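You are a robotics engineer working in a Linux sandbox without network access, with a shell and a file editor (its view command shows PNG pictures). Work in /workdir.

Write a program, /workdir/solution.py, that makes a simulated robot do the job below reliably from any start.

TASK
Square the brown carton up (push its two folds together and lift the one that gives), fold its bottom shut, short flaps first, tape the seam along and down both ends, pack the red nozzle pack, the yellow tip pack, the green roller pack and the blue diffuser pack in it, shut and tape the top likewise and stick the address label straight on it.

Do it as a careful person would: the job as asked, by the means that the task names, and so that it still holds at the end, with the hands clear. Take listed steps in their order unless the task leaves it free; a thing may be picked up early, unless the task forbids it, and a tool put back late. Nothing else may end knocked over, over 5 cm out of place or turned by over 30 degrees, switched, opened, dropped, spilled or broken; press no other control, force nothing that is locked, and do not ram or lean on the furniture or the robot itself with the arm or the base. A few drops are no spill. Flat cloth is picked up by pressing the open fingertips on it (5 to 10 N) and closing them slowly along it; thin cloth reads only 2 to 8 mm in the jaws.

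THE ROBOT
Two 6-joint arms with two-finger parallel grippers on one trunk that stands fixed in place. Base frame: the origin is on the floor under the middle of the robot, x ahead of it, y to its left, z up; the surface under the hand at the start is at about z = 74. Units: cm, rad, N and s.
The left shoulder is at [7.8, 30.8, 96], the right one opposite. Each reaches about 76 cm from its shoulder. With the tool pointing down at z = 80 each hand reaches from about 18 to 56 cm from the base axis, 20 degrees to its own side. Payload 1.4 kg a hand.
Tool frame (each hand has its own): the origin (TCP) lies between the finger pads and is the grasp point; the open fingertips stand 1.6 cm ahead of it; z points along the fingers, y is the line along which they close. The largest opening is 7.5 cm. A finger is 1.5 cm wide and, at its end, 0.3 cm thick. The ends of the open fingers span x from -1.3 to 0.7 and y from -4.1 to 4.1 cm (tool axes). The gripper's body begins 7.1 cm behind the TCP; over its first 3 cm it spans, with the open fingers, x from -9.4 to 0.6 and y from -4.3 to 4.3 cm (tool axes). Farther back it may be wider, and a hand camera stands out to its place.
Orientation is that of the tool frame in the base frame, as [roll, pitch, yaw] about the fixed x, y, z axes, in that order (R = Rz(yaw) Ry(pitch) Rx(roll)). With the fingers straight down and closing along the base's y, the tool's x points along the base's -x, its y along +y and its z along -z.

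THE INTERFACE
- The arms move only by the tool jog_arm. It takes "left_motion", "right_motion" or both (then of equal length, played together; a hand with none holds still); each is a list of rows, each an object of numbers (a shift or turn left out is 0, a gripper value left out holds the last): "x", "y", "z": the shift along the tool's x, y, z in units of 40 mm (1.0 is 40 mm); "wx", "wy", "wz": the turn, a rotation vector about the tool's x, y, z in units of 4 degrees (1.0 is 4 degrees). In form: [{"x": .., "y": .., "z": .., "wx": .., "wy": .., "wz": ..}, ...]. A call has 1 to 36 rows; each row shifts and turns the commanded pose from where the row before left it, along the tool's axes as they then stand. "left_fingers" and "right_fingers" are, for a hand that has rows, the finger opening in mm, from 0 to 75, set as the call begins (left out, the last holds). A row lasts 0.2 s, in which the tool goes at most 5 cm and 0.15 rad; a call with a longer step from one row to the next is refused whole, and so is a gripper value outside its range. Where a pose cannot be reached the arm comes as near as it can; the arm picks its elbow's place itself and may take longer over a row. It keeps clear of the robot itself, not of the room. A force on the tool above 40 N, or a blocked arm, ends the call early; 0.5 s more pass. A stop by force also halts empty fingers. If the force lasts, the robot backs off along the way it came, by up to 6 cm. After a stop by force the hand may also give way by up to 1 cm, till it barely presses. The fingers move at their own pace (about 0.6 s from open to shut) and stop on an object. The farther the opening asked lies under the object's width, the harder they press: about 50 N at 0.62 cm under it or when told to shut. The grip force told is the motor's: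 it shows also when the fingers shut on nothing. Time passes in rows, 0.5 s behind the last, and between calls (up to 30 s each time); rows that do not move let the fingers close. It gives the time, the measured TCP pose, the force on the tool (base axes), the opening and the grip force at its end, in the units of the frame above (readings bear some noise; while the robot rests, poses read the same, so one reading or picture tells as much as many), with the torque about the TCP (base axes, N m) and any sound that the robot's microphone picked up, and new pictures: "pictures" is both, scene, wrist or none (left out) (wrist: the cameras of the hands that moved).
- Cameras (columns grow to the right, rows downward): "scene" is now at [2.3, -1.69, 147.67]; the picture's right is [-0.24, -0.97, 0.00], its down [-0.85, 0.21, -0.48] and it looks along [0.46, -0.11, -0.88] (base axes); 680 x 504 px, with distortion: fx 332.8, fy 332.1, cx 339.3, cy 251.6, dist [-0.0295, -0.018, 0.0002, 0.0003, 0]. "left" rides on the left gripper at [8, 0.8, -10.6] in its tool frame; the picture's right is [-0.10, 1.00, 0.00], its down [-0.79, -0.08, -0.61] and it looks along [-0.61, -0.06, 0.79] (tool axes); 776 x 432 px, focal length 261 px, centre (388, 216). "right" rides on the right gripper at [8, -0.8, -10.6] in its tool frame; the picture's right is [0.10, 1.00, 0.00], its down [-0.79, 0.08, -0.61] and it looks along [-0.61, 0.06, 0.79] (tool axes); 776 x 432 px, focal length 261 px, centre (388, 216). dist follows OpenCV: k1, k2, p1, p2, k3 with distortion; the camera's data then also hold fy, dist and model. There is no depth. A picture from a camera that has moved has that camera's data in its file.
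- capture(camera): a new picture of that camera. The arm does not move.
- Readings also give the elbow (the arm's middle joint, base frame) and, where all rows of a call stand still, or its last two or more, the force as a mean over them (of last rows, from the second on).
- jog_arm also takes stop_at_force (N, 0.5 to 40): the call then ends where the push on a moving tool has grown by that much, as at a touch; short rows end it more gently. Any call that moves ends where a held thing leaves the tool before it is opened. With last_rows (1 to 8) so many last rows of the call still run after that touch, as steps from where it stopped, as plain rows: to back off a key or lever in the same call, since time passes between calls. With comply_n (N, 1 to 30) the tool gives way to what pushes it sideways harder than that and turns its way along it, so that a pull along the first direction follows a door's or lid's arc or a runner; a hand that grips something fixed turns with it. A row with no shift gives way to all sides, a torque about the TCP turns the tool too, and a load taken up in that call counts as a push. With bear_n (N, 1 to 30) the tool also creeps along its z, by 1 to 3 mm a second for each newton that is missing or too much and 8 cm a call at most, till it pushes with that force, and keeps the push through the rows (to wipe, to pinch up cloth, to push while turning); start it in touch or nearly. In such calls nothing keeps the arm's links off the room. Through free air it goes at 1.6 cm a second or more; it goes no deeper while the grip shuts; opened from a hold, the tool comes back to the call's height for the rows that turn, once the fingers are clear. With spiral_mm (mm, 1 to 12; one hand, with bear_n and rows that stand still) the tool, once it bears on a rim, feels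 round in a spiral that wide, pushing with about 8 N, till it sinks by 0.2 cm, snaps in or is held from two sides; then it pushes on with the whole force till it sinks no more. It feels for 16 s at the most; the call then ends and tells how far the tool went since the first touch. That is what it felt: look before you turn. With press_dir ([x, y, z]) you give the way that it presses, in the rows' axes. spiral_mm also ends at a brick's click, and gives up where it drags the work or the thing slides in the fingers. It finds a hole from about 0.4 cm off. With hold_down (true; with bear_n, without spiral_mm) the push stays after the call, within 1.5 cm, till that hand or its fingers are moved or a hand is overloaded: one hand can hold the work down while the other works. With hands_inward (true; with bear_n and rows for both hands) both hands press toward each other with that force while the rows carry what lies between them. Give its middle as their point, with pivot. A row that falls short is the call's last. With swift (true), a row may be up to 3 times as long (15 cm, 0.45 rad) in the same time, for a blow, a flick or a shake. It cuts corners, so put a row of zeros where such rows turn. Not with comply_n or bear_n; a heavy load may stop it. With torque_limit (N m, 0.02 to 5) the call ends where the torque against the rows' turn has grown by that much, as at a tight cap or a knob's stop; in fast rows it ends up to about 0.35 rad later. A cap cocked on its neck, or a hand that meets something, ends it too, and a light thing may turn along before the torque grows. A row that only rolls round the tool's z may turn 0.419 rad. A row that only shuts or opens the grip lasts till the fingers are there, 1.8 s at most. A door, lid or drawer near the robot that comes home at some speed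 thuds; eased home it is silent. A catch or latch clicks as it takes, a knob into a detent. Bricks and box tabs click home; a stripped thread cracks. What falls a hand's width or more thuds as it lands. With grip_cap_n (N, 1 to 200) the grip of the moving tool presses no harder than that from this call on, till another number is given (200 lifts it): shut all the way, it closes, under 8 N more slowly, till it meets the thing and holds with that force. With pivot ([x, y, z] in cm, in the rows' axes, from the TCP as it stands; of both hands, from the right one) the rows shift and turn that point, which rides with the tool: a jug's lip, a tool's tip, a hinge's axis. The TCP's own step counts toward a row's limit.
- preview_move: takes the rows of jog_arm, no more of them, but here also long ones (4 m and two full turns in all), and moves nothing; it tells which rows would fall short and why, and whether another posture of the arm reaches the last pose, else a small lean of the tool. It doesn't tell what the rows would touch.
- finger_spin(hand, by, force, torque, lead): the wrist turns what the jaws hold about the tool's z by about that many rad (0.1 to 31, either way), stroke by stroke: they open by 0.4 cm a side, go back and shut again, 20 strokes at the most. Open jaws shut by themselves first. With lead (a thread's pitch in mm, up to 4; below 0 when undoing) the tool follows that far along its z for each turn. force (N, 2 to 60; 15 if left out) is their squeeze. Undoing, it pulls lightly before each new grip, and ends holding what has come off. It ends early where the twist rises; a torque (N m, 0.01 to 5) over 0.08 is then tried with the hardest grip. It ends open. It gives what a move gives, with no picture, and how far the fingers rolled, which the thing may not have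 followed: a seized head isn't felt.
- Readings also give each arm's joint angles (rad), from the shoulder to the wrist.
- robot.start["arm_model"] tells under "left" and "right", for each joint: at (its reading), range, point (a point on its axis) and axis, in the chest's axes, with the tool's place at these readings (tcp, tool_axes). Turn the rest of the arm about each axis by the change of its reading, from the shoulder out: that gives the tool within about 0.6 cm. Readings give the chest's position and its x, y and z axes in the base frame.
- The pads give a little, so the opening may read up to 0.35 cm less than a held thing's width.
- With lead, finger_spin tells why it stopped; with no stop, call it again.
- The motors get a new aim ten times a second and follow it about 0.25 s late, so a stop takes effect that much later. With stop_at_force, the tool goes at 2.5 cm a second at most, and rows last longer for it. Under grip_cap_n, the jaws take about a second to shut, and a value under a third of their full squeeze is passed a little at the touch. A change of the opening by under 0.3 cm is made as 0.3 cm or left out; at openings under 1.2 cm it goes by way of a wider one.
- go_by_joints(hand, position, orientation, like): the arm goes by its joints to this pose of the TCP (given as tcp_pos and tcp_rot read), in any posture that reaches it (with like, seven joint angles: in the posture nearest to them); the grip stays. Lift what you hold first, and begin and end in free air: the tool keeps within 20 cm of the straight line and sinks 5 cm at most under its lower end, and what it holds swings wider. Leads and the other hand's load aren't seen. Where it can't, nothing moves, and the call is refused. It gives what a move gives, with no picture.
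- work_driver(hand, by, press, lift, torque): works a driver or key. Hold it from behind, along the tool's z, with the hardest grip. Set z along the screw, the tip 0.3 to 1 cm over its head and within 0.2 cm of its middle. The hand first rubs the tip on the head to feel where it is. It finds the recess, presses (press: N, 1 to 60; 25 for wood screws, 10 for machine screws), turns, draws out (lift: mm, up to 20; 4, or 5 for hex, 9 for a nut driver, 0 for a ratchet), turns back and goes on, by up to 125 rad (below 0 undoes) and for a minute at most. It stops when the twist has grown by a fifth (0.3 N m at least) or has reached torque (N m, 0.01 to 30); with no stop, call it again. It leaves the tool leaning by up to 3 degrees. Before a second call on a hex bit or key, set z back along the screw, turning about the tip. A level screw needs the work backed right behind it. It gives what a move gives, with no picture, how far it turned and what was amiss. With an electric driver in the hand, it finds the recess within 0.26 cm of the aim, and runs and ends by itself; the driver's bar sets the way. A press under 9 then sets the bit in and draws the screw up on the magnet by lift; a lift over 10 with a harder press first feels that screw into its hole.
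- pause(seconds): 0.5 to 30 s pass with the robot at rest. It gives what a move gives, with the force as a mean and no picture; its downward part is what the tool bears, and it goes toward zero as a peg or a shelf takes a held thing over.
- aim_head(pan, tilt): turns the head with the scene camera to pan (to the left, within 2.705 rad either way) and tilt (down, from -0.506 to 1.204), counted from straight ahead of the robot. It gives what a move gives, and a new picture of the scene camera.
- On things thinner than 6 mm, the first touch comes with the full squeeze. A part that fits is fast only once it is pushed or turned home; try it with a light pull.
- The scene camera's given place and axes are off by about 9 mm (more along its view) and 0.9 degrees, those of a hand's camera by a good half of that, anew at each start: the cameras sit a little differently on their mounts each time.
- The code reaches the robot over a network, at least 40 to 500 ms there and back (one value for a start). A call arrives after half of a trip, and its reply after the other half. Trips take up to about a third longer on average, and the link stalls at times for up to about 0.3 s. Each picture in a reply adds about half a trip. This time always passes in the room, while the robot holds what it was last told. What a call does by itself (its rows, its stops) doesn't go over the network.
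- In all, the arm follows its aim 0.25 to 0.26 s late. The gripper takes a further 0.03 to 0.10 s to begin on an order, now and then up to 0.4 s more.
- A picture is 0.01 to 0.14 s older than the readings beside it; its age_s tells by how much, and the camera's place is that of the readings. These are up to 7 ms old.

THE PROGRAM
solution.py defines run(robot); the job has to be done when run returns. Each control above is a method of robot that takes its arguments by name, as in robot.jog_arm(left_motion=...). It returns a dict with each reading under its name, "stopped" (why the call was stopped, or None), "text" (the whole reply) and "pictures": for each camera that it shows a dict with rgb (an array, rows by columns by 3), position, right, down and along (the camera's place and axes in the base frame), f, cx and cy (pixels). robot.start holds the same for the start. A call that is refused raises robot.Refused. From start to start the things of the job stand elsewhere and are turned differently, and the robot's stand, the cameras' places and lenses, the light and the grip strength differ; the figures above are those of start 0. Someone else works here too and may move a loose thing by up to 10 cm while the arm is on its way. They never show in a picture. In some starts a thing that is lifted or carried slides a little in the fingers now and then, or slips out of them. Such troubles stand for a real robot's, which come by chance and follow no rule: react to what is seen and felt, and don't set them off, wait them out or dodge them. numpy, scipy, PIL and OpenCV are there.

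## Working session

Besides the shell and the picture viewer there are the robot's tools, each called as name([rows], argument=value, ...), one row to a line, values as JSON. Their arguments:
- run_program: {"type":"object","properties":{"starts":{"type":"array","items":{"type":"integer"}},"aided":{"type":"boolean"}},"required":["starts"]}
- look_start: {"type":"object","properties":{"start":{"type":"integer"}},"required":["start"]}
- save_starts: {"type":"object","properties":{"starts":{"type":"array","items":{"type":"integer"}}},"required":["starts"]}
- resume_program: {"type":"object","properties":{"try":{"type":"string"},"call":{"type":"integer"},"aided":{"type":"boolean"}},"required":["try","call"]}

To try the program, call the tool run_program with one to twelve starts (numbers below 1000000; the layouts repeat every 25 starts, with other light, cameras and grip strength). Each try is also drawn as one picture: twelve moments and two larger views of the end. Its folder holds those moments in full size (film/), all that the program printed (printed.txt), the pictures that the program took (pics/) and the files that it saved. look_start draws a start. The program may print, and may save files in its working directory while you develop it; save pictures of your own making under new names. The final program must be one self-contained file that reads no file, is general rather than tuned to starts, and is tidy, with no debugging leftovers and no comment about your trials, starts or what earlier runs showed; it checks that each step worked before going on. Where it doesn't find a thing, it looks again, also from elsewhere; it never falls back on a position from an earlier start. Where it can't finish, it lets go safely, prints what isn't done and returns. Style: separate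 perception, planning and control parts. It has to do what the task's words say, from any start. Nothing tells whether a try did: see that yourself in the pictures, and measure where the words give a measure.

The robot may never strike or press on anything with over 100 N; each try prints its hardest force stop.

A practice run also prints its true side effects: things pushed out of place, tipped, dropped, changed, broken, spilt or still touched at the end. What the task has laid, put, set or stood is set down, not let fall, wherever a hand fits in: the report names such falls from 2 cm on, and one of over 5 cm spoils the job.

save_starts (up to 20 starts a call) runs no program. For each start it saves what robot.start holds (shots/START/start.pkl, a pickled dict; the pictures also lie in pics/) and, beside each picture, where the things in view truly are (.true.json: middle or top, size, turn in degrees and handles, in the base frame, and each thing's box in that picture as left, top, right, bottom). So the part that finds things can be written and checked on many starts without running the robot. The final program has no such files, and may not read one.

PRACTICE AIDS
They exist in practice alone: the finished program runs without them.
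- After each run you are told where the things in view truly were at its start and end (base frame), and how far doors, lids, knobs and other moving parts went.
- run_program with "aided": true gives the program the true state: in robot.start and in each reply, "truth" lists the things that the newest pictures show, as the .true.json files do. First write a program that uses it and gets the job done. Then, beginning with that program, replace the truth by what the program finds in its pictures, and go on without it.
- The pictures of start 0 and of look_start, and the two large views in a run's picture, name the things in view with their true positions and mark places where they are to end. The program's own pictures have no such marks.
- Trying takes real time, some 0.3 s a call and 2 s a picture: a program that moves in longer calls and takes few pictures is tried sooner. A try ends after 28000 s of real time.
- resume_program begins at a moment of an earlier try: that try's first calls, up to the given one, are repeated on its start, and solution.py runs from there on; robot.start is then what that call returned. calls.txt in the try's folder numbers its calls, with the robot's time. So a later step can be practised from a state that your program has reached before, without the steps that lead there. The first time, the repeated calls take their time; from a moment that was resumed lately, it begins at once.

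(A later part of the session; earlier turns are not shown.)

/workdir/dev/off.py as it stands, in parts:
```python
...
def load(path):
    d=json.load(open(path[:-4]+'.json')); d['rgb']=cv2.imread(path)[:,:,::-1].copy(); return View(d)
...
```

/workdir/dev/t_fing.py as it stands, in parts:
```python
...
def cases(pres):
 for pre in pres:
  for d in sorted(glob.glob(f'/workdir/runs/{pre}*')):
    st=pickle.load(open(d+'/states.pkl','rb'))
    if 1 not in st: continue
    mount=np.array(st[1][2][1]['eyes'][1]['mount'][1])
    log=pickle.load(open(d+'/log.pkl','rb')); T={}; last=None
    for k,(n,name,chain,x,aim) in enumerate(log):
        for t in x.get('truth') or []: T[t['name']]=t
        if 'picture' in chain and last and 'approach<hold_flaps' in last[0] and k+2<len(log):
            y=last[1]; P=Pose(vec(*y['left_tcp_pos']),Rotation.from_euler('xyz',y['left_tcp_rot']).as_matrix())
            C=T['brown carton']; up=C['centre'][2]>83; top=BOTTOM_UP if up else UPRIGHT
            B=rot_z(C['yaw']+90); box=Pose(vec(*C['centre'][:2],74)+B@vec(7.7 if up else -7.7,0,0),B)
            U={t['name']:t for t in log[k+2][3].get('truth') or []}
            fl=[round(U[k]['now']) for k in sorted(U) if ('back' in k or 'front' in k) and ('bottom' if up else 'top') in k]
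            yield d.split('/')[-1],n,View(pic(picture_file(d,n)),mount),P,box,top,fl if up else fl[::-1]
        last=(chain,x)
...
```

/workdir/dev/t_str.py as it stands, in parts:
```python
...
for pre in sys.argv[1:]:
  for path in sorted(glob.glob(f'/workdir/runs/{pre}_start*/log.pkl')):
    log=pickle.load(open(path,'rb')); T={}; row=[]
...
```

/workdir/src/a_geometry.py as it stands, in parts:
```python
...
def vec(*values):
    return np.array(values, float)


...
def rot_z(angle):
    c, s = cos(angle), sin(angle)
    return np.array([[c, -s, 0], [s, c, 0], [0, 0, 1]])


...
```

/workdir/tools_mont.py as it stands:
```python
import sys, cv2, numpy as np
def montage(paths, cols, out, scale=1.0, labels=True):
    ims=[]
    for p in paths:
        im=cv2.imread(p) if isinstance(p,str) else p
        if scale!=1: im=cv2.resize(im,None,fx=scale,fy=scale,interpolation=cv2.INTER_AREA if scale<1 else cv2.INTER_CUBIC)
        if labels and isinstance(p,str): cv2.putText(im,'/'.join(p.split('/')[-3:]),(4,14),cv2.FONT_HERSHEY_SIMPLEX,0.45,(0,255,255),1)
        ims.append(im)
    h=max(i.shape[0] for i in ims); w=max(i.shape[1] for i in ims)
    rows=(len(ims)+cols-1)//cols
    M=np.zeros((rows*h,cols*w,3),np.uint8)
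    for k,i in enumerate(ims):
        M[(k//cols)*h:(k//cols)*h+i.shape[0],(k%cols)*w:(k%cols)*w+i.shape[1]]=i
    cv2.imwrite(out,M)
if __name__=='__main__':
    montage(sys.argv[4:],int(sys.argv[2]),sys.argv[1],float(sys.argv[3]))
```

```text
truly, at the start (base frame, cm): brown carton middle [41.0, -13.4, 74.2], turned -65.0 degrees; red nozzle pack middle [44.0, 14.6, 75.5], turned 78.0 degrees; brown carton inside top [37.0, -15.4, 81.8], turned -65.0 degrees; yellow tip pack middle [34.0, 21.4, 75.4], turned 52.0 degrees; green roller pack middle [42.7, 4.8, 75.6], turned 172.0 degrees; blue diffuser pack middle [46.0, 23.8, 75.5], turned -18.0 degrees; address label middle [65.7, 9.4, 81.5], turned -51.0 degrees; brown carton left bottom flap middle [31.8, -13.9, 74.8], turned to 0.0 degrees (shut 90.0, open 0.0); brown carton left wall middle [39.5, -10.3, 74.8], turned to 2.0 degrees (shut 90.0, open 0.0); brown carton front bottom flap middle [33.0, -17.3, 74.2], turned to 0.0 degrees (shut 90.0, open 0.0); brown carton left top flap middle [47.1, -6.6, 74.8], turned to 0.0 degrees (shut 90.0, open 0.0); brown carton front top flap middle [49.0, -9.6, 74.2], turned to 0.0 degrees (shut 90.0, open 0.0); brown carton back bottom flap middle [39.4, -30.8, 75.1], turned to 0.0 degrees (shut 90.0, open 0.0); brown carton back wall middle [47.4, -27.0, 75.1], turned to 178.0 degrees (shut 90.0, open 0.0); brown carton back top flap middle [55.4, -23.2, 75.1], turned to 0.0 degrees (shut 90.0, open 0.0); label feeder middle [67.7, 11.0, 77.7], turned -51.0 degrees
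truly, at the end (base frame, cm): brown carton middle [40.4, -16.2, 86.6], turned -36.0 degrees; red nozzle pack middle [51.1, 37.9, 75.5], turned -89.0 degrees; brown carton inside top [44.9, -10.0, 91.1], turned -36.0 degrees; yellow tip pack middle [53.6, 24.5, 75.4], turned -89.0 degrees; green roller pack middle [61.8, 37.4, 75.6], turned -91.0 degrees; blue diffuser pack middle [41.4, 37.2, 75.5], turned -90.0 degrees; address label middle [65.7, 9.4, 81.5], turned -51.0 degrees; brown carton front bottom flap middle [40.3, -16.4, 95.5], turned to -3.1 degrees (shut 90.0, open 0.0); brown carton front top flap middle [40.4, -16.2, 77.8], turned to 0.3 degrees (shut 90.0, open 0.0)
truly, parts that move: brown carton left bottom flap turns from 90 (shut) to 0 (open) degrees: 0 at the start, 0 to 43.8 on the way, 12.1 at the end; brown carton left wall turns from 90 (shut) to 0 (open) degrees: 2 at the start, 2 to 135 on the way, 64.3 at the end; brown carton front bottom flap turns from 90 (shut) to 0 (open) degrees: 0 at the start, -6.9 to 2.3 on the way, -3.1 at the end; brown carton left top flap turns from 90 (shut) to 0 (open) degrees: 0 at the start, 0 to 0.2 on the way, 0.2 at the end; brown carton front top flap turns from 90 (shut) to 0 (open) degrees: 0 at the start, 0 to 3.7 on the way, 0.3 at the end; brown carton back bottom flap turns from 90 (shut) to 0 (open) degrees: 0 at the start, -6.5 to 8.7 on the way, -1.5 at the end; brown carton back wall turns from 90 (shut) to 0 (open) degrees: 178 at the start, 45 to 178 on the way, 115.7 at the end; brown carton back top flap turns from 90 (shut) to 0 (open) degrees: 0 at the start, 0 to 1.2 on the way, 0.4 at the end
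FAILED folding its bottom shut: the carton is not seen as it should be | 495 s, 193 calls, 62 pics | ['the flap is not in the jaws @ carry_tube < roll_box', 'the box has not rolled @ roll_box < stand_bottom_up', 'the flap is not in the jaws @ carry_tube < roll_box', 'the box has not rolled @ roll_box < stand_bottom_up', 'the carton has moved @ approach < squeeze_along', 'the carton is not seen as it should be @ see_carton < shift_box', 'the carton is not seen as it should be @ see_carton < attempt']

start 19: the program ran to its end; ended at 968 s after 411 calls; force stops 1, the hardest at 40 N; side effects: none; picture: runs/112_start19/film.png
truly, at the start (base frame, cm): brown carton middle [43.6, -10.1, 74.2], turned -88.0 degrees; red nozzle pack middle [45.2, 6.9, 75.5], turned -94.0 degrees; brown carton inside top [39.1, -10.3, 81.8], turned -88.0 degrees; yellow tip pack middle [47.6, 27.0, 75.4], turned 78.0 degrees; green roller pack middle [44.8, 17.9, 75.6], turned -47.0 degrees; blue diffuser pack middle [66.9, -4.1, 75.5], turned -14.0 degrees; address label middle [63.7, 25.1, 81.5], turned -81.0 degrees; brown carton front bottom flap middle [34.7, -10.5, 74.2], turned to 0.0 degrees (shut 90.0, open 0.0); brown carton left bottom flap middle [35.0, -7.0, 74.8], turned to 0.0 degrees (shut 90.0, open 0.0); brown carton back bottom flap middle [35.3, -25.5, 75.1], turned to 0.0 degrees (shut 90.0, open 0.0); brown carton left wall middle [43.4, -6.6, 74.8], turned to 2.0 degrees (shut 90.0, open 0.0); brown carton back wall middle [44.2, -25.1, 75.1], turned to 178.0 degrees (shut 90.0, open 0.0); brown carton left top flap middle [51.9, -6.3, 74.8], turned to 0.0 degrees (shut 90.0, open 0.0); brown carton front top flap middle [52.5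, -9.8, 74.2], turned to 0.0 degrees (shut 90.0, open 0.0); brown carton back top flap middle [53.1, -24.8, 75.1], turned to 0.0 degrees (shut 90.0, open 0.0)
truly, at the end (base frame, cm): brown carton middle [50.4, -5.4, 79.2], turned -82.0 degrees; red nozzle pack middle [40.6, -8.4, 76.1], turned -81.0 degrees; yellow tip pack middle [48.0, -13.5, 76.1], turned -80.0 degrees; green roller pack middle [41.4, -15.5, 76.3], turned 99.0 degrees; blue diffuser pack middle [47.1, -7.0, 77.4], turned 90.0 degrees; address label middle [63.7, 25.1, 81.5], turned -81.0 degrees; brown carton right top flap middle [44.3, -17.8, 87.7], turned to -0.8 degrees (shut 90.0, open 0.0); red tape gun middle [54.9, -56.0, 76.9], turned 31.0 degrees; brown carton right wall middle [44.3, -17.7, 79.2], turned to 87.8 degrees (shut 90.0, open 0.0)
truly, parts that move: brown carton front bottom flap turns from 90 (shut) to 0 (open) degrees: 0 at the start, 0 to 90.3 on the way, 90 at the end; brown carton left bottom flap turns from 90 (shut) to 0 (open) degrees: 0 at the start, 0 to 160.3 on the way, 89.7 at the end; brown carton back bottom flap turns from 90 (shut) to 0 (open) degrees: 0 at the start, -21.1 to 90.3 on the way, 90.1 at the end; brown carton left wall turns from 90 (shut) to 0 (open) degrees: 2 at the start, 2 to 135 on the way, 87.8 at the end; brown carton back wall turns from 90 (shut) to 0 (open) degrees: 178 at the start, 45 to 178 on the way, 92.2 at the end; brown carton left top flap turns from 90 (shut) to 0 (open) degrees: 0 at the start, -3.4 to 3.4 on the way, -0.2 at the end; brown carton front top flap turns from 90 (shut) to 0 (open) degrees: 0 at the start, -14.2 to 9.9 on the way, -1.4 at the end; brown carton back top flap turns from 90 (shut) to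 0 (open) degrees: 0 at the start, -23.3 to 2.8 on the way, -10 at the end
FAILED folding its top shut: the carton is not seen as it should be | 968 s, 411 calls, 87 pics | ['a move was stopped: stopped in row 1 (left hand): the held thing left the tool; the commanded pose is now the measured one @ send < <genexpr>', 'a move was stopped: stopped in row 9 (left hand): the force on the tool passed its limit at 40 N (the readings are from after the stop); the commanded pose is now the measured one @ send < <genexpr>', 'a move was stopped: stopped in row 10 (left hand): the arm was blocked (hand on something outside); the commanded pose is now the measured one @ send < <genexpr>', 'the carton has moved @ approach < spread_long_flaps', 'the carton has moved @ approach < tuck_short_flaps', 'the carton is not seen as it should be @ see_carton < approach', 'the carton is not seen as it should be @ see_carton < approach']

start 9: the program ran to its end; ended at 518 s after 186 calls; force stops 0; side effects: none; picture: runs/112_start9/film.png
truly, at the start (base frame, cm): brown carton middle [49.3, -23.9, 74.2], turned -88.0 degrees; red nozzle pack middle [42.9, -2.6, 75.5], turned 29.0 degrees; brown carton inside top [44.8, -24.0, 81.8], turned -88.0 degrees; yellow tip pack middle [59.0, -1.7, 75.4], turned -5.0 degrees; green roller pack middle [70.2, -3.0, 75.6], turned 174.0 degrees; blue diffuser pack middle [42.8, 22.8, 75.5], turned 62.0 degrees; address label middle [58.0, 14.9, 81.5], turned -103.0 degrees; brown carton left bottom flap middle [40.7, -20.6, 74.8], turned to 0.0 degrees (shut 90.0, open 0.0); brown carton front bottom flap middle [40.4, -24.2, 74.2], turned to 0.0 degrees (shut 90.0, open 0.0); brown carton left wall middle [49.2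, -20.4, 74.8], turned to 2.0 degrees (shut 90.0, open 0.0); brown carton back bottom flap middle [40.8, -39.1, 75.1], turned to 0.0 degrees (shut 90.0, open 0.0); brown carton left top flap middle [57.7, -20.1, 74.8], turned to 0.0 degrees (shut 90.0, open 0.0); brown carton front top flap middle [58.1, -23.6, 74.2], turned to 0.0 degrees (shut 90.0, open 0.0); brown carton back wall middle [49.7, -38.9, 75.1], turned to 178.0 degrees (shut 90.0, open 0.0); brown carton back top flap middle [58.6, -38.6, 75.1], turned to 0.0 degrees (shut 90.0, open 0.0)
truly, at the end (base frame, cm): brown carton middle [45.0, -21.6, 74.2], turned -92.0 degrees; red nozzle pack middle [63.6, 27.5, 75.5], turned 3.0 degrees; brown carton inside top [40.5, -21.4, 81.8], turned -92.0 degrees; yellow tip pack middle [53.6, 26.7, 75.4], turned -87.0 degrees; green roller pack middle [48.2, 15.7, 75.6], turned 174.0 degrees; blue diffuser pack middle [42.8, 22.8, 75.5], turned 62.0 degrees; address label middle [58.1, 15.0, 81.5], turned -103.0 degrees; brown carton back bottom flap middle [35.6, -36.3, 75.1], turned to 0.5 degrees (shut 90.0, open 0.0); brown carton back wall middle [44.5, -36.6, 75.1], turned to 178.0 degrees (shut 90.0, open 0.0); brown carton front bottom flap middle [36.1, -21.3, 74.2], turned to 0.1 degrees (shut 90.0, open 0.0); brown carton back top flap middle [53.4, -36.8, 75.1], turned to 0.5 degrees (shut 90.0, open 0.0); brown carton left bottom flap middle [36.6, -17.8, 74.8], turned to 0.2 degrees (shut 90.0, open 0.0)
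truly, parts that move: brown carton left bottom flap turns from 90 (shut) to 0 (open) degrees: 0 at the start, 0 to 0.3 on the way, 0.2 at the end; brown carton front bottom flap turns from 90 (shut) to 0 (open) degrees: 0 at the start, 0 to 0.1 on the way, 0.1 at the end; brown carton left wall turns from 90 (shut) to 0 (open) degrees: 2 at the start, 2 to 2.2 on the way, 2 at the end; brown carton back bottom flap turns from 90 (shut) to 0 (open) degrees: 0 at the start, 0 to 0.7 on the way, 0.5 at the end; brown carton left top flap turns from 90 (shut) to 0 (open) degrees: 0 at the start, 0 to 0.7 on the way, 0.3 at the end; brown carton front top flap turns from 90 (shut) to 0 (open) degrees: 0 at the start, -0.4 to 0.1 on the way, 0 at the end; brown carton back wall turns from 90 (shut) to 0 (open) degrees: 178 at the start, 177.9 to 178 on the way, 178 at the end; brown carton back top flap turns from 90 (shut) to 0 (open) degrees: 0 at the start, 0 to 0.6 on the way, 0.5 at the end
FAILED squaring the carton up: the fold does not give | 518 s, 186 calls, 55 pics | ['a move was stopped: stopped in row 12 (left hand): the arm was blocked; the commanded pose is now the measured one @ send < <genexpr>', 'the fold does not give @ open_out < square_up', 'the fold does not give @ open_out < square_up', 'the fold does not give @ open_out < square_up', 'the fold does not give @ open_out < square_up', 'the fold does not give @ open_out < square_up']
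```

```bash
cd /workdir && sed -n 280,430p src/e_job.py; sed -n 61,145p src/c_poses.py
```

```text
    def open_out(self):
        """Pushes the two folds of the flat carton together and lifts the one that gives."""
        arms, carton = self.arms, self.bench.carton
        along = carton.R @ LEFT

        def hands(gap, left_height, right_height):
            return {"left": bracing_pose(carton, spot(carton, -0.5, FOLD_BRACED + gap[0], left_height)),
                    "right": fork_pose(carton, spot(carton, -0.5, FOLD_GIVING - gap[1], right_height))}

        def tips():
            return arms.point("left", BRACING_TIP), arms.point("right", FORK_TIP)

        def apart():
            return (arms.pose("left").p - arms.pose("right").p) @ along

        self.approach(hands((2.3, 3.0), 2.5, 2.5), {"right": FORK_OPENING})
        arms.move(hands((2.3, 3.0), -1.3, -1.3), step=0.5)
        left_floor, right_floor = (tip[2] - TABLE for tip in tips())
        expect(max(left_floor, right_floor) < 1.6, "a fingertip does not get down to the table")
        arms.move(together([hands((2.3, 3.0), left_floor + 0.4, right_floor + 0.3), hands((-0.2, -0.7), left_floor + 0.2, right_floor + 0.1)]), step=0.7)
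        braced, giving = (vec(*tip[:2], TABLE + floor) for tip, floor in zip(tips(), (left_floor, right_floor)))
        flat = apart()
        for steps in (((4, 0.0), (7, 1.5), (10, 3.0)), ((13, 4.0), (15, 5.5), (15, 7.0)), ((19, 7.0),), ((22, 6.0),)):
            arms.move(together([{"left": bracing_pose(carton, braced, 0, -along * 0.7 * force - UP * 7.0),
                                 "right": fork_pose(carton, giving + UP * lift, along * force - UP * (force * lift / 37 if lift else 2.0))}
                                for force, lift in steps]), step=0.6, turn=2.0)
            if apart() < flat - 2.1:
                break
        self.bench.form = tube_form(40.0)
        expect(apart() < flat - 2.1 and tips()[1][2] > giving[2] + 2.5, "the fold does not give")
        self.bend_over(carton, braced, giving, 40)

    def bend_again(self):
        arms, carton, (lean,) = self.arms, self.bench.carton, self.bench.form.more
        braced, giving = spot(carton, -0.5, FOLD_BRACED + 0.3, 0.3), spot(carton, -0.5, FOLD_GIVING - 0.3, 0.0)
        self.approach({"left": bracing_pose(carton, braced + carton.R @ vec(0, 2.5, 1.5), lean),
                       "right": fork_pose(carton, giving + carton.R @ (fold_arc(lean) - LEFT * 3.5))}, {"right": FORK_OPENING})
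        arms.move({"left": bracing_pose(carton, braced, lean), "right": fork_pose(carton, giving + carton.R @ fold_arc(lean))})
        self.bend_over(carton, braced, giving, int(lean))

    def bend_over(self, carton, braced, giving, start):
        """Leads the fold that gives well past square and holds it there, so that the card springs back to square."""
        def hands(angle, radius=SHORT_WALL, effort=1.0):
            point = giving + carton.R @ fold_arc(angle, radius)
            push = unit(braced - point) * np.interp(angle, (40, 60, 100, 120), (7, 3.5, 2, 0.5)) - UP * np.interp(angle, (100, 120), (0, 2))
            brace = (carton.R @ -LEFT * np.interp(angle, (40, 60), (5, 2)) - UP * 6.0) * (angle < 118)
            return {"left": bracing_pose(carton, braced + UP * 0.4 * (angle >= 118), angle, brace), "right": fork_pose(carton, point, push * effort)}

        self.arms.move(together([hands(angle) for angle in [*range(start, 114, 10), 117, 122, 128, OVERBEND]]), step=1.2, turn=3.0)
        self.bench.form = tube_form(88.0)
        self.arms.pause(20.0)
        back = [hands(angle, radius, 0.0)["right"] for angle, radius in ((120, 15), (105, 15), (95, 15.3), (85, 15.5), (75, 16), (65, 18.5))]
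        self.arms.move({"right": back}, step=1.4)

    # --- Moving the box ---

    def carry_tube(self, way):
        arms = self.arms
        self.approach({"right": PARKED["right"], "left": way[0]}, {"left": FULL_OPENING})
        level, entered, lifted, nipped = (arms.lagging("left", pose) for pose in way[1:5])
        arms.move({"left": [level, entered]}, step=1.2)
        arms.move({"left": lifted}, fingers={"left": 2.5})
        try:
            arms.move({"left": nipped}, fingers={"left": 0.0}, wait=3, grip_cap_n=200.0)
            held = arms.opening("left") > 0.12
            arms.move({"left": way[5:-1] if held else entered}, step=1.2)
        finally:
            arms.grip("left", FULL_OPENING)
        arms.move({"left": way[-1] if held else way[1::-1]}, step=1.6)
        expect(held, "the flap is not in the jaws")

    def true_up(self):
        """Pushes the standing tube's sharp corners together, past square, so that it springs back to square at the station."""
        bench = self.bench
        frames = sweep(bench.carton, self.station)

        def hands(frame, *state):
            return {side: cup_pose(side, frame, *state) for side in SIDES}

        self.approach(hands(frames[0], CUP_STAND_OFF), dict.fromkeys(SIDES, FULL_OPENING))
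        self.arms.move(together([hands(frames[0], 1.0)] + [hands(frame, 0.0, CUP_FORCE) for frame in frames]), step=1.0, wait=3)
        self.arms.move(together([hands(frames[-1], 1.0), hands(frames[-1], CUP_STAND_OFF)]), step=1.2)
        self.see_carton(near=frames[-1])

    def squeeze_along(self, frames, holds, easing=()):
        """Leads the box through frames between two fingertips; through the last frames the squeeze eases by factors."""
        arms = self.arms

        def hands(frame, gap, effort=0.0):
            return {side: squeeze_pose(side, frame, holds[side], gap, self.squeeze * effort) for side in SIDES}

        self.approach(hands(frames[0], STAND_OFF))
        arms.move(together([hands(frames[0], 0.0), hands(frames[0], 0.0, 1.0)]), step=1.1)
        left, right = (arms.point(side, finger_edge(INWARD[side])) for side in SIDES)
        gap = float(np.clip((left - right) @ frames[0].R @ LEFT / 2 - holds["left"].half, -1.0, 1.0))
        efforts = [1.0] * (len(frames) - len(easing)) + list(easing)
        arms.move(together([hands(frame, gap, effort) for frame, effort in zip(frames, efforts)]), step=1.1, turn=3.3)
        arms.move(together([hands(frames[-1], gap), hands(frames[-1], STAND_OFF)]), step=1.2)

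    def shift_box(self, goal, distance=2.0, angle=6.0, suits=lambda box: True):
        bench = self.bench
        for _ in range(4):
            if alike(bench.carton, goal, distance, angle) and suits(bench.carton):
                return
            beyond = Pose(goal.p, between(bench.carton, goal, 1.06).R)
            place, *way = expect(plan_shift(bench.carton, beyond, bench.form, bench.blocks("carton")), "the box cannot be shifted")
            self.squeeze_along(*way)
            self.see_carton(near=place)
        expect(alike(bench.carton, goal, 2 * distance, 2 * angle), "the box does not come to its place")

    def roll_box(self, plan, roll, form, face, behind=0.0):
        """Rolls the box forward by a plan into a form that shows a face on top; its middle ends that far behind the station."""
        bench = self.bench
        way = plan() if alike(bench.carton, self.station, 16.0, 25.0) else None
        if not way:
            self.shift_box(self.station)
            way = expect(plan(), "the box cannot be rolled")
        before = bench.form, bench.carton
        try:
            roll(way)
        except Trouble:
            self.free_hands()
        try:
            angles = self.see_carton(form, shifted(self.station, -AHEAD * behind))
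            expect(top_face(self.eyes.scene(), bench.solid()) == face and min(angles, default=0) > -22.0, "the box has not rolled")
        except Trouble:
            bench.form, bench.carton = before
            raise

    def roll_squeezed(self, grip, ahead, *outcome):
        """Rolls the box between two fingertips that hold it at grip (x, z), onto the face that lies that far ahead of them."""
        bench = self.bench

        def plan():
            start = Pose(spot(bench.carton, grip[0], 0, grip[1]), bench.carton.R)
            return plan_roll(start, self.station, ahead, bench.solid(), bench.blocks("carton"))

        self.squeeze = FIRM_SQUEEZE
        self.roll_box(plan, lambda way: self.squeeze_along(*way, easing=(0.7, 0.45, 0.2)), *outcome)

    def stand_bottom_up(self):
        bench = self.bench
        self.square_up()
        self.roll_box(lambda: plan_standing_up(bench.carton, self.station, bench.blocks("carton")), self.carry_tube, standing_form(BOTTOM_UP), "open")

    def lay_over(self):
        self.roll_squeezed((0.0, ROLLING_GRIP), HALF_WIDTH, LYING, "plain", ROLLING_GRIP - BOTTOM_UP / 2)

    def stand_upright(self):
        self.roll_squeezed((ROLLING_GRIP - BOTTOM_UP / 2, HALF_WIDTH), BOTTOM_UP - ROLLING_GRIP, standing_form(UPRIGHT), "open")

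BRACING_TIP, FORK_TIP = finger_edge(1), finger_edge(-1, FORK_OPENING)


def bracing_pose(carton, point, angle=0.0, force=np.zeros(3)):
    """The left fingertip at the fold that stays down; it leans and then backs away as the short walls pass an angle."""
    point = point + carton.R @ LEFT * max(0.0, 9.2 * math.tan(math.radians(max(angle - 90, 0))) - 5.0)
    pose = placing(point, leaning(yaw_of(carton.R) - 65, np.interp(angle, (30, 105), (28, 58)), -1), BRACING_TIP)
    return bearing("left", pose, (point, force))


def fork_pose(carton, point, force=np.zeros(3)):
    """The right fingertips, a little apart, at the fold that gives."""
    return bearing("right", placing(point, leaning(yaw_of(carton.R) + 65, 40, 1), FORK_TIP), (point, force))


def fold_arc(angle, radius=SHORT_WALL):
    """How far the fold that gives has come, in the carton's frame, when the short walls stand at an angle."""
    return vec(0.0, SHORT_WALL - radius * cos(angle), radius * sin(angle) - 0.5)


def plan_squaring_place(carton, station, blocks, table, bother):
    """Where the flat carton is best squared: where it lies, unless a place by the station is worth the bother."""
    def rate(frame):
        braced, giving = spot(frame, 0, FOLD_BRACED, 0), spot(frame, 0, FOLD_GIVING, 0)
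        along = frame.R @ LEFT
        if not within(table, [braced + 3 * along, giving - 3 * along, frame.p], 6.0):
            return -1.0
        swept = min(gap_between(flat_block(f), blocks) for f in sweep(carton, frame)[1:]) - min(gap_between(flat_block(carton), blocks), 1.5)
        left = [bracing_pose(frame, braced + 0.5 * UP, angle) for angle in (0, 105, OVERBEND)] + [bracing_pose(frame, braced + 2.5 * along)]
        right = [fork_pose(frame, giving - 3.5 * along)] + [fork_pose(frame, giving + frame.R @ fold_arc(angle)) for angle in (60, OVERBEND)]
        return min(0.05 + swept / 10, (frame.p[0] - NEAREST_TUBE) / 20, fitness("left", left, hand_balls("left", 0.0), blocks), fitness("right", right, hand_balls("right", FORK_OPENING), blocks))

    def cost(frame):
        offset = frame.p - station.p + 7.0 * LEFT
        return 0.008 * norm(offset * vec(1, 0.7, 0)) + 0.003 * abs(yaw_of(frame.R) + 3) + bother * (frame is not carton)

    places = [on_table(NEAREST_TUBE + x, station.p[1] + y, yaw) for x in np.arange(0.6, 9, 1.5) for y in range(-15, 6, 2) for yaw in (-15, -3, 9)]
    return best_of([carton] + places, rate, cost)


# --- The open tube, which a squeeze on its walls would shear: it is stood up by its upper long flap, and shifted by two corners ---

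# How the left hand nips the flap: from where, how far left of its middle, and how far it bends the flap out at first.
Nip = namedtuple("Nip", "azimuth along bend")
NIP_DEPTH = 2.3
NIPS = [Nip(*values) for values in itertools.product(range(-70, -34, 5), (3.5, 4.5), (20, 26, 32))]


def tube_frame(place, roll):
    """The middle of the tube, rolled so far about the edge over which it comes to stand on a place."""
    R = place.R @ rot_y(roll)
    return Pose(spot(place, -HALF_WIDTH, 0, 0) + R @ vec(-HALF_TUBE, 0, HALF_WIDTH), R)


def nip_pose(frame, nip, bend=0.0, lift=None, back=0.0):
    """The hand on the flap when that is bent out by an angle; till the jaws shut, the flap may be lifted less than that."""
    hinge = spot(frame, FLAP - HALF_TUBE, nip.along, LONG_FLAPS[0].half)
    point = hinge - frame.R @ rot_y(bend if lift is None else lift) @ AHEAD * (FLAP - NIP_DEPTH + back)
    return Pose(point, frame.R @ rot_y(bend) @ leaning(nip.azimuth, 90, 1))


def plan_standing_up(start, end, blocks):
    """The left hand's way that draws the lying tube near while it is low and then tips it up on a place, or None. The jaws
    open at the first pose, are round the flap at the third and shut from the fifth to the last but one."""
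    drawn = sweep(Pose(spot(start, HALF_TUBE + HALF_WIDTH, 0, 0), start.R), end)
    frames = [tube_frame(drawn[min(roll // 10, 4)], roll) for roll in range(0, 91, 10)]
    solid = Block(*frames[0], vec(HALF_TUBE, HALF_LENGTH, HALF_WIDTH))
    short_walls = [Block(spot(frames[0], 0, way * HALF_LENGTH, 0), frames[0].R, vec(HALF_TUBE, 0.3, HALF_WIDTH)) for way in (-1, 1)]

    def way(nip):
        taking = [nip_pose(frames[0], nip, nip.bend, nip.bend * lift, back) for lift, back in ((0, 6.2), (0, 5.0), (0, 0), (0.5, 0))]
        taking[0] = shifted(taking[0], UP * 2.2)
        carrying = [shifted(nip_pose(frame, nip, nip.bend * max(1 - k / 3, 0)), -0.4 * UP) for k, frame in enumerate(frames)]
        return taking + carrying + [placing(*nip_pose(frames[-1], nip, -12, 0, 5.5), 3.0 * UP)]

    def rate(nip):
        poses, hand = way(nip), hand_balls("left", FULL_OPENING)
        return min(0.5 * fitness("left", poses[2:3], hand * vec(1, 1, 1, 1.5), short_walls, [solid]) + 0.075,
                   fitness("left", poses[:3] + poses[4:], hand, [*blocks, *ROBOT_BLOCKS]))

    nip = best_of(NIPS, rate, lambda nip: 0.001 * (nip.along + nip.bend - nip.azimuth))
    return nip and way(nip)


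CUPPED, CUP_STAND_OFF, CUP_FORCE = 10.2, 7.2, 3.0
```

```bash
cd /workdir && awk '/STEP 2/{f=1} f' runs/112_start24/trace.txt | grep -v "find_gun\|find_label\|find_pack\|see_things" | cut -c1-175 | head -48
```

```text
=== STEP 2 standing it bottom up at call 74
--- attempt stand_bottom_up at call 74
#75 196 picture<scene<find<see_carton PIC
    find_carton  [44.  -3.   2.5 93.8] misfit 0.02 seen 0.95
#76 206 move<travel<approach<carry_tube L[29.3 14.6 97. ] F[1 1 0] g0.0 R[30.3 -45.9 95.9] F[2 0 -1] g0.0
#77 210 move<travel<approach<carry_tube L[27.6 -0.2 91.7] F[0 -1 2] g0.0 R[20.3 -50. 98.2] F[0 0 1] g0.0
#78 212 move<settle<approach<carry_tube L[27.4 -0.2 91.7] F[0 0 0] g7.5 R[19.9 -50. 98. ] F[1 0 0] g0.0
#79 212 picture<scene<find<see_carton PIC
    find_carton  [43.9 -1.8  3.3 89. ] misfit 0.02 seen 0.87
#80 214 move<carry_tube<roll_box<stand_bottom_up L[33.6 0.2 89.7] F[-2 1 1] g7.5
#81 216 move<carry_tube<roll_box<stand_bottom_up L[33.7 0.1 90.6] F[0 -1 1] g2.5 | C=[45. -2.3 74.2],-91,t0
#82 217 move<carry_tube<roll_box<stand_bottom_up L[34. 0.1 91.3] F[0 0 0] g0.0
#83 218 move<carry_tube<roll_box<stand_bottom_up L[33.6 0.1 89.7] F[1 0 2] g0.0
#84 220 move<grip<carry_tube<roll_box L[33.6 0.1 89.7] F[0 0 2] g7.5
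#85 222 move<carry_tube<roll_box<stand_bottom_up L[27.6 -0. 91.4] F[0 0 -4] g7.5
TROUBLE the flap is not in the jaws @ carry_tube < roll_box
#86 223 move<free_hands<roll_box<stand_bottom_up L[27.7 -0.1 91.3] F[-1 0 -1] g7.5 R[20. -49.9 98. ] F[-2 1 -2] g0.0
#87 231 move<travel<park<free_hands L[20. 49.8 97.8] F[-1 -3 -3] g0.0 R[20.1 -50. 98. ] F[-1 0 -1] g0.0
#88 231 picture<scene<find<see_carton PIC
    find_carton  [40.6 -1.9 -0.1 90.1 84.5 -3.8 75.1] misfit 0.05 seen 0.93
#89 231 picture<scene<roll_box<stand_bottom_up PIC
    top_face  plain
TROUBLE the box has not rolled @ roll_box < stand_bottom_up
#90 234 move<free_hands L[20. 49.8 97.6] F[-1 0 1] g0.0 R[20.1 -50. 98. ] F[-1 1 0] g0.0
#91 235 move<travel<park<free_hands L[20. 49.9 97.7] F[-2 -1 -1] g0.0 R[20.1 -50. 98. ] F[0 0 0] g0.0
#96 241 picture<scene<find<see_carton PIC
    find_carton  [45.1 -2.   0.3 90.9] misfit 0.02 seen 0.96
#97 241 picture<scene<find<see_carton PIC
    find_carton  [45.2 -2.2 -0.3 91.6] misfit 0.02 seen 0.96
#98 250 move<travel<approach<carry_tube L[28.8 1.3 91.4] F[-1 -1 -3] g0.0
#99 252 move<settle<approach<carry_tube L[28.9 1.4 91.9] F[0 0 0] g7.5
#100 252 picture<scene<find<see_carton PIC
    find_carton  [45.  -1.3 -0.3 88.3] misfit 0.01 seen 0.87
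#101 254 move<carry_tube<roll_box<stand_bottom_up L[34.8 1.5 89.8] F[-1 1 2] g7.5
#102 256 move<carry_tube<roll_box<stand_bottom_up L[35.1 1.4 90.7] F[1 -2 -2] g2.5 | C=[45.8 -1.8 74.2],-93,t0
#103 257 move<carry_tube<roll_box<stand_bottom_up L[35.4 1.4 91.5] F[1 0 0] g0.0
#104 258 move<carry_tube<roll_box<stand_bottom_up L[35. 1.3 89.8] F[1 1 2] g0.0
#105 260 move<grip<carry_tube<roll_box L[35.2 1. 90.8] F[0 0 1] g7.5 | bB=5 | th=88
#106 262 move<carry_tube<roll_box<stand_bottom_up L[28.9 1.4 91.6] F[0 0 -3] g7.5 | bB=1
TROUBLE the flap is not in the jaws @ carry_tube < roll_box
#107 263 move<free_hands<roll_box<stand_bottom_up L[29. 1.4 91.4] F[1 0 0] g7.5 R[20.2 -49.9 98. ] F[0 1 0] g0.0
#108 272 move<travel<park<free_hands L[20. 49.9 97.6] F[0 -2 -2] g0.0 R[20.2 -50. 98. ] F[0 1 -1] g0.0
#109 272 picture<scene<find<see_carton PIC
    find_carton  [41.6 -1.7 -3.3 85.6 85.6 -1.4 73.9] misfit 0.05 seen 0.93
#110 272 picture<scene<roll_box<stand_bottom_up PIC
    top_face  plain
TROUBLE the box has not rolled @ roll_box < stand_bottom_up
#111 274 move<free_hands L[19.9 49.9 97.4] F[1 0 1] g0.0 R[20.2 -49.9 98. ] F[0 0 0] g0.0
```

```bash
cd /workdir && cat > dev/t_nip3.py <<'E'
from lib import *
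for pre in sys.argv[1:]:
  for path in sorted(glob.glob(f'/workdir/runs/{pre}_start*/log.pkl')):
    log=pickle.load(open(path,'rb')); T={}; row=[]; k=0
    for n,name,chain,x,aim in log:
        old=dict(T)
        for t in x.get('truth') or []: T[t['name']]=t
        if 'approach<carry_tube' in chain: k=0; C0=T['brown carton']
        elif chain.startswith('move<carry_tube') or 'send<' in chain and 'carry_tube' in chain:
            k+=1
            C=T['brown carton']; B=rot_z(C0['yaw']+90); o=vec(*C0['centre'][:2],74)
            R=Rotation.from_euler('xyz',x['left_tcp_rot']).as_matrix(); p=B.T@(vec(*x['left_tcp_pos'])-o); Rl=B.T@R
            if k==1: row=['%s %d'%(path.split('/')[3].replace('start',''),n),'tcp',p.round(1),'z',Rl[:,2].round(2),'y',Rl[:,1].round(2),'th',round(T['brown carton left wall']['now'])]
            if k<=3: row+=['|',(B.T@(vec(*C['centre'])-vec(*C0['centre'])))[:2].round(1),round(T['brown carton back bottom flap']['now'])]
            if k==3: print(*row,'gap',x['left_finger_gap'])
E
cd dev && python3 t_nip3.py 109 112
```

```text
109_1 56 tcp [-10.4   3.6  15.9] z [ 0.58 -0.77 -0.27] y [0.43 0.   0.9 ] th 91 | [0. 0.] 0 | [0. 0.] 0 | [-0.6  0. ] -16 gap 0.56
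109_10 74 tcp [-17.7  15.3  15.7] z [ 0.7  -0.57 -0.43] y [0.53 0.01 0.85] th 92 | [0. 0.] 0 | [0. 0.] -1 | [0. 0.] -25 gap 0.29
109_11 81 tcp [-10.1   3.6  15.5] z [ 0.65 -0.63 -0.41] y [ 0.53 -0.    0.85] th 92 | [0. 0.] 0 | [0.1 0.1] -2 | [-0.8  0.2] -21 gap 0.27
109_16 83 tcp [-10.6   4.8  15.7] z [ 0.54 -0.82 -0.19] y [0.34 0.01 0.94] th 92 | [0. 0.] 0 | [0. 0.] 0 | [-0.8 -0.3] -11 gap 0.27
109_2 76 tcp [-8.8 13.6 15.8] z [ 0.38 -0.87 -0.3 ] y [ 0.42 -0.12  0.9 ] th 92 | [0. 0.] 0 | [0. 0.] -4 | [0. 0.] -19 gap 0.39
109_21 92 tcp [-10.1   4.   15.7] z [ 0.64 -0.71 -0.31] y [0.44 0.01 0.9 ] th 92 | [0. 0.] 0 | [-0.2  0.1] -2 | [-1.1  0.1] -17 gap 0.38
109_5 54 tcp [-10.3   3.3  15.5] z [ 0.65 -0.72 -0.24] y [ 0.34 -0.    0.94] th 92 | [0. 0.] 0 | [0. 0.] 1 | [-0.3 -0.4] -13 gap 0.26
109_9 134 tcp [-10.8   3.6  15.5] z [ 0.57 -0.77 -0.29] y [ 0.44 -0.01  0.9 ] th 92 | [0. 0.] 0 | [0.1 0.1] 0 | [1.5 0.1] 0 gap 0.0
109_9 154 tcp [-10.3   3.7  15.5] z [ 0.58 -0.76 -0.29] y [0.45 0.   0.89] th 91 | [0. 0.] 0 | [0. 0.] -1 | [ 0.3 -0.2] -11 gap 0.35
112_13 44 tcp [-10.3   3.7  15.7] z [ 0.64 -0.7  -0.31] y [0.44 0.   0.9 ] th 92 | [0. 0.] 0 | [0. 0.] 0 | [-0.7 -0.6] -17 gap 0.27
112_14 75 tcp [-12.7  14.4  15.9] z [ 0.5  -0.81 -0.3 ] y [ 0.43 -0.07  0.9 ] th 92 | [0. 0.] 0 | [0. 0.] 0 | [0. 0.] -17 gap 0.27
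112_15 102 tcp [-10.1   3.6  15.6] z [ 0.69 -0.58 -0.44] y [0.53 0.   0.85] th 93 | [0. 0.] 0 | [-0.5  0.3] -1 | [-0.7 -0.1] -20 gap 0.24
112_18 64 tcp [-13.    1.   15.6] z [ 0.52 -0.81 -0.28] y [ 0.44 -0.03  0.9 ] th 92 | [0. 0.] 0 | [0. 0.] 0 | [0. 0.] -15 gap 0.27
112_19 80 tcp [-10.9   4.9  15.4] z [ 0.61 -0.7  -0.38] y [0.53 0.   0.85] th 92 | [0. 0.] 0 | [0.  0.2] 0 | [ 0.2 -0.1] -21 gap 0.29
112_20 64 tcp [-10.2   4.2  15.5] z [ 0.58 -0.77 -0.28] y [ 0.44 -0.    0.9 ] th 92 | [0. 0.] 0 | [1.  0.7] 0 | [1.  0.7] 0 gap 0.0
112_20 84 tcp [-10.    3.7  15.7] z [ 0.58 -0.76 -0.27] y [0.43 0.01 0.9 ] th 88 | [0. 0.] 1 | [1.2 0.7] 0 | [1.2 0.7] 0 gap 0.0
112_20 104 tcp [-10.3   4.   15.5] z [ 0.62 -0.76 -0.22] y [0.34 0.01 0.94] th 86 | [0. 0.] 1 | [0.2 0.2] 0 | [0.9 0.2] -1 gap 0.0
112_20 124 tcp [-10.2   3.8  15.7] z [ 0.61 -0.76 -0.22] y [0.34 0.01 0.94] th 84 | [0. 0.] 1 | [-0.1  0.1] -1 | [-0.1  0.1] -1 gap 0.23
112_22 77 tcp [ 4.1  9.3 15.7] z [ 0.26 -0.89 -0.36] y [ 0.48 -0.21  0.85] th 92 | [0. 0.] 0 | [0. 0.] -1 | [0. 0.] -19 gap 0.27
112_23 86 tcp [-10.3   3.5  15.8] z [ 0.65 -0.7  -0.3 ] y [0.43 0.02 0.9 ] th 92 | [0. 0.] 0 | [0.  0.1] 0 | [-1.4  0.1] -12 gap 0.25
112_24 80 tcp [-10.2   3.4  15.7] z [ 0.64 -0.7  -0.31] y [0.44 0.01 0.9 ] th 92 | [0. 0.] 0 | [1.1 0.6] 0 | [1.1 0.6] 0 gap 0.0
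112_24 101 tcp [-10.2   3.6  15.8] z [ 0.64 -0.7  -0.31] y [0.44 0.01 0.9 ] th 91 | [0. 0.] 1 | [0.8 0.5] 0 | [0.8 0.5] 0 gap 0.0
112_24 121 tcp [-10.1   4.1  15.8] z [ 0.63 -0.71 -0.31] y [0.44 0.   0.9 ] th 88 | [0. 0.] 1 | [-0.1 -0.3] 0 | [-0.3 -0.7] -6 gap 0.26
112_8 77 tcp [-10.5   5.2  15.7] z [ 0.65 -0.7  -0.31] y [0.44 0.01 0.9 ] th 92 | [0. 0.] 0 | [0. 0.] 0 | [-0.7 -0.3] -17 gap 0.26
```

```bash
cd /workdir && awk '/^#116/{f=1} f' runs/112_start24/trace.txt | grep -v "find_gun\|find_label\|find_pack\|see_things\|free_hands" | cut -c1-165 | head -64 | sed 's/<roll_box<stand_bottom_up//; s/picture<scene<find<//'; sed -n 145,158p src/c_poses.py;  sed -n 358,377p src/b_perception.py
```

```text
#116 275 see_carton PIC
    find_carton  [46.2 -1.4 -3.5 87.8] misfit 0.02 seen 0.95
#117 285 move<travel<approach<carry_tube L[29.1 3.8 93.5] F[-1 1 0] g0.0
#118 286 move<travel<approach<carry_tube L[30. 3. 91.6] F[1 1 3] g0.0
#119 288 move<settle<approach<carry_tube L[30.1 3. 91.8] F[1 -1 -1] g7.5
#120 288 see_carton PIC
    find_carton  [46.2 -0.8 -3.1 85.3] misfit 0.01 seen 0.88
#121 290 move<carry_tube L[36.1 2.8 89.8] F[-2 0 1] g7.5
#122 292 move<carry_tube L[36. 2.9 90.2] F[0 -1 -2] g2.5 | C=[45.9 -2.1 74.9],-92,t4
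#123 293 move<carry_tube L[36.8 2.7 91.6] F[0 0 -1] g0.3 | C=[45.7 -2.5 75.7],-91,t8 | bB=-6 | fT=4
#124 301 move<carry_tube L[48.8 -1. 100.3] F[-5 2 1] g0.2 | C=[35.7 -5.1 86.4],-90,t82 | bB=9 | th=82
#125 303 move<carry_tube L[50.9 -1.1 99. ] F[8 -4 7] g0.2 | C=[35.9 -5.1 86.6],-90,t90
#126 305 move<grip<carry_tube<roll_box L[49.8 -0.6 96.9] F[0 0 0] g7.5 | C=[35.4 -5.3 86.6],-88,t90 | bB=1
#127 307 move<carry_tube L[49.3 1.5 104.3] F[2 -1 0] g7.5
#128 307 see_carton PIC
    find_carton  [43.8 -5.1  0.8 90.  -3.3  5.7  4.3] misfit 0.02 seen 0.96
#129 307 picture<scene PIC
    top_face  open
=== STEP 3 folding its bottom shut at call 129
--- attempt fold_short_flaps at call 129
#130 313 move<travel<approach<true_up L[32.9 10.1 95.8] F[0 -1 1] g0.0 R[53.2 -19.3 96.3] F[0 0 0] g0.0
#131 314 move<settle<approach<true_up L[33. 10. 95.9] F[-2 0 -1] g7.5 R[53.2 -19.4 96.3] F[0 0 1] g7.5
#132 314 see_carton PIC
    find_carton  [43.7 -5.   0.6 91.6 -5.4  5.7  1. ] misfit 0.03 seen 0.96
#133 320 move<true_up<fold_short_flaps<fold L[36.5 4.7 96.8] F[0 0 0] g7.5 R[46.4 -11.9 96.1] F[2 -1 1] g7.5 | C=[34.3 -6.1 86.6],-105,t90 | lB=6 | th=122
#134 322 move<true_up<fold_short_flaps<fold L[31.6 11.1 96. ] F[3 -1 1] g7.5 R[51.2 -18.5 96.4] F[-3 0 -1] g7.5 | C=[33.9 -4.6 86.6],-97,t90 | lB=1 | th=99
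#135 322 see_carton PIC
    find_carton  [42.1 -5.3 -5.3 -3.9  5.4  3.  -0.8] misfit 0.02 seen 0.96
#136 331 move<travel<approach<tuck_short_flaps L[39.5 13.8 102.8] F[-2 1 0] g0.0 R[40. -18.7 111.9] F[-1 0 -2] g0.0
#137 333 move<travel<approach<tuck_short_flaps L[43.2 11.3 100.2] F[-2 1 -1] g0.0 R[40.1 -21.8 99.7] F[-3 -1 -1] g0.0
#138 333 see_carton PIC
    find_carton  [42.  -5.4 -6.4 -2.3  3.9  3.   1.2] misfit 0.01 seen 0.93
#139 337 move<tuck_short_flaps<fold_short_flaps<fold L[42.6 3.4 98.5] F[4 -2 2] g0.0 R[40.8 -14.4 98.3] F[-1 -2 2] g0.0 | C=[34.1 -3.4 86.6],-97,t90 | rB=19 | lB=6 |
#140 339 move<tuck_short_flaps<fold_short_flaps<fold L[41.6 0.5 96.2] F[-2 1 0] g0.0 R[40.8 -11.7 96.5] F[-1 0 -1] g0.0 | C=[34.5 1.3 86.6],-98,t90 | rB=9 | fT=1
#141 341 move<tuck_short_flaps<fold_short_flaps<fold L[42. 0.9 92.3] F[-5 1 -1] g0.0 R[40.9 -11.8 92.9] F[-1 0 0] g0.0 | C=[34.6 1.8 86.6],-97,t90
#142 343 move<tuck_short_flaps<fold_short_flaps<fold L[42.8 2.6 89.7] F[-4 3 2] g0.0 R[41.1 -12.9 90.2] F[-2 -2 3] g0.0 | rB=18
#143 344 move<tuck_short_flaps<fold_short_flaps<fold L[43.4 5.3 88.1] F[-5 2 6] g0.0 R[41.3 -15.1 88. ] F[1 -2 4] g0.0 | rB=26
#144 346 move<tuck_short_flaps<fold_short_flaps<fold L[43.4 5.4 88.1] F[0 0 6] g0.0 R[40.7 -16.4 87.3] F[-1 -3 3] g0.0 | rB=19
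#145 347 move<settle<tuck_short_flaps<fold_short_flaps L[43.1 4. 88.1] F[4 -2 10] g0.0 R[41.2 -15.6 87.4] F[-3 -4 2] g0.0 | C=[34.9 2.2 86.8],-97,t90 | lB=16
#146 348 move<settle<tuck_short_flaps<fold_short_flaps L[42.8 2.8 87. ] F[-2 3 5] g0.0 R[41.1 -14. 86.9] F[1 -3 1] g0.0 | C=[34.8 3.9 86.6],-98,t90 | rB=15 | lB=40
#147 349 move<settle<tuck_short_flaps<fold_short_flaps L[42.6 2.5 87. ] F[3 -2 5] g0.0 R[41. -13.9 87.1] F[1 -3 -1] g0.0 | lB=43
#148 365 pause<tuck_short_flaps<fold_short_flaps<fold
#149 370 move<tuck_short_flaps<fold_short_flaps<fold L[43.1 9.4 99.5] F[2 -3 1] g0.0 R[40.3 -20.5 99.6] F[0 2 1] g0.0 | lB=24 | rB=10
#150 370 see_carton PIC
    find_carton  [43.   3.4 -6.4 89.9 90.   2.6  1.4] misfit 0.03 seen 0.81
--- attempt fold_long_flaps at call 150
#151 387 move<travel<approach<squeeze_along cpu11 L[44.6 18.8 87.1] F[1 0 0] g0.0 R[40.1 -11.4 86.6] F[-1 -1 2] g0.0
#152 387 see_carton PIC
    find_carton  [43.   3.3 -7.5 90.3 90.4  1.4  6.8] misfit 0.02 seen 0.96
#153 390 move<squeeze_along<shift_box<shift_for_taping L[44. 15.8 87.2] F[-5 3 0] g0.0 R[40.2 -8.1 86.8] F[-1 -5 -1] g0.0
#154 397 move<squeeze_along<shift_box<shift_for_taping L[33.9 -5.1 89.8] F[-1 3 0] g0.0 R[51.1 -14.3 86.5] F[-3 0 0] g0.0 | C=[36.5 -21.6 86.6],1,t90 | lB=20 | th=70
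#155 399 move<squeeze_along<shift_box<shift_for_taping L[29. -3. 87.] F[2 -1 -1] g0.0 R[56.2 -16.3 86.7] F[-8 3 1] g0.0 | th=73
#156 399 see_carton PIC
    find_carton  [ 37.5 -15.4  -9.   92.8  92.3 -39.3  81.4] misfit 0.11 seen 0.85
#157 408 move<travel<approach<squeeze_along L[39.8 -0.2 87.1] F[0 0 1] g0.0 R[34.1 -30.1 86.9] F[2 -1 1] g0.0
#158 409 move<settle<approach<squeeze_along L[39.5 -0.1 86.7] F[3 -2 -1] g0.0
#159 409 see_carton PIC
    find_carton  [ 38.1 -16.   -7.6 104.8 123.5 -17.2  -0.4] misfit 0.17 seen 0.84
#160 411 see_carton PIC
    find_carton  [ 40.3 -16.   97.1  93.2  66.3  39.6  58.7] misfit 0.16 seen 0.99
#161 414 see_carton PIC
    find_carton  [ 37.6 -15.2 -10.7   7.8  92.9 -25.6   7.8] misfit 0.13 seen 0.87
#162 417 move<squeeze_along<shift_box<shift_for_taping L[38.6 -4.4 88.3] F[0 1 0] g0.0 R[34.3 -25.4 87.6] F[1 1 -3] g0.0
#163 423 move<squeeze_along<shift_box<shift_for_taping L[34.2 -5.5 89.8] F[0 3 0] g0.0 R[50.4 -13.5 87.2] F[-3 1 0] g0.0 | C=[46.5 -15.9 86.6],46,t90 | fB=-2 | th=78
CUPPED, CUP_STAND_OFF, CUP_FORCE = 10.2, 7.2, 3.0
DIAGONAL = unit(vec(HALF_WIDTH, -HALF_LENGTH, 0))
CUP_AXES = {"left": pointing(48, azimuth_of(DIAGONAL)), "right": pointing(6, azimuth_of(DIAGONAL), 26)}


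def cup_pose(side, box, gap=0.0, force=0.0):
    """The open jaws round the flaps at one of the two corners of the standing tube that tend to be sharp."""
    inward = box.R @ DIAGONAL * -INWARD[side]
    point = box.p - inward * (CUPPED + gap) + UP * (BOTTOM_UP + 3.0)
    return bearing(side, placing(point, box.R @ CUP_AXES[side]), (point, inward * force))


# --- Squeezing the box between two fingertips; a frame then stands for the point between them ---

def find_carton(view, table, form, near):
    """The carton in a form, where it is expected or else anywhere."""
    card = cv2.morphologyEx((view.coloured("card") > 0.5).astype(np.uint8), cv2.MORPH_CLOSE, np.ones((3, 3)))
    holes = np.zeros(card.shape, np.uint8)
    cv2.drawContours(holes, cv2.findContours(card, cv2.RETR_EXTERNAL, cv2.CHAIN_APPROX_SIMPLE)[0], -1, 1, -1)
    evidence = np.maximum(view.evidence("card"), 2.0 * cv2.erode(holes, np.ones((3, 3))) - 1).astype(np.float32)
    evidence[cv2.dilate(view.coloured("tape").astype(np.float32), np.ones((3, 3))) > 0.9] = 0.0
    steps, yaw = (10.0,) * len(form.more), yaw_of(near.R)

    def fitted(place, *choices):
        return fit_outline(view, evidence, form.shape, [(*place, *more) for more in choices], (1.0, 1.0, 4.0, *steps))

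    fit = fitted((*near.p[:2], yaw), form.more, *form.others)
    if form is FLAT:
        return fit if trusted(fit) else find_flat_carton(view, table)
    if not trusted(fit) or fit.misfit > 0.025:
        anywhere = search(view, evidence, form.shape, card_middles(view, table), yaw + np.arange(-80, 90, 10), form.more, steps)
        fit = anywhere if not trusted(fit) or trusted(anywhere) and anywhere.misfit < 0.6 * fit.misfit else fit
    return fitted(fit.values[:3], *form.others) if form.others and trusted(fit) else fit
```

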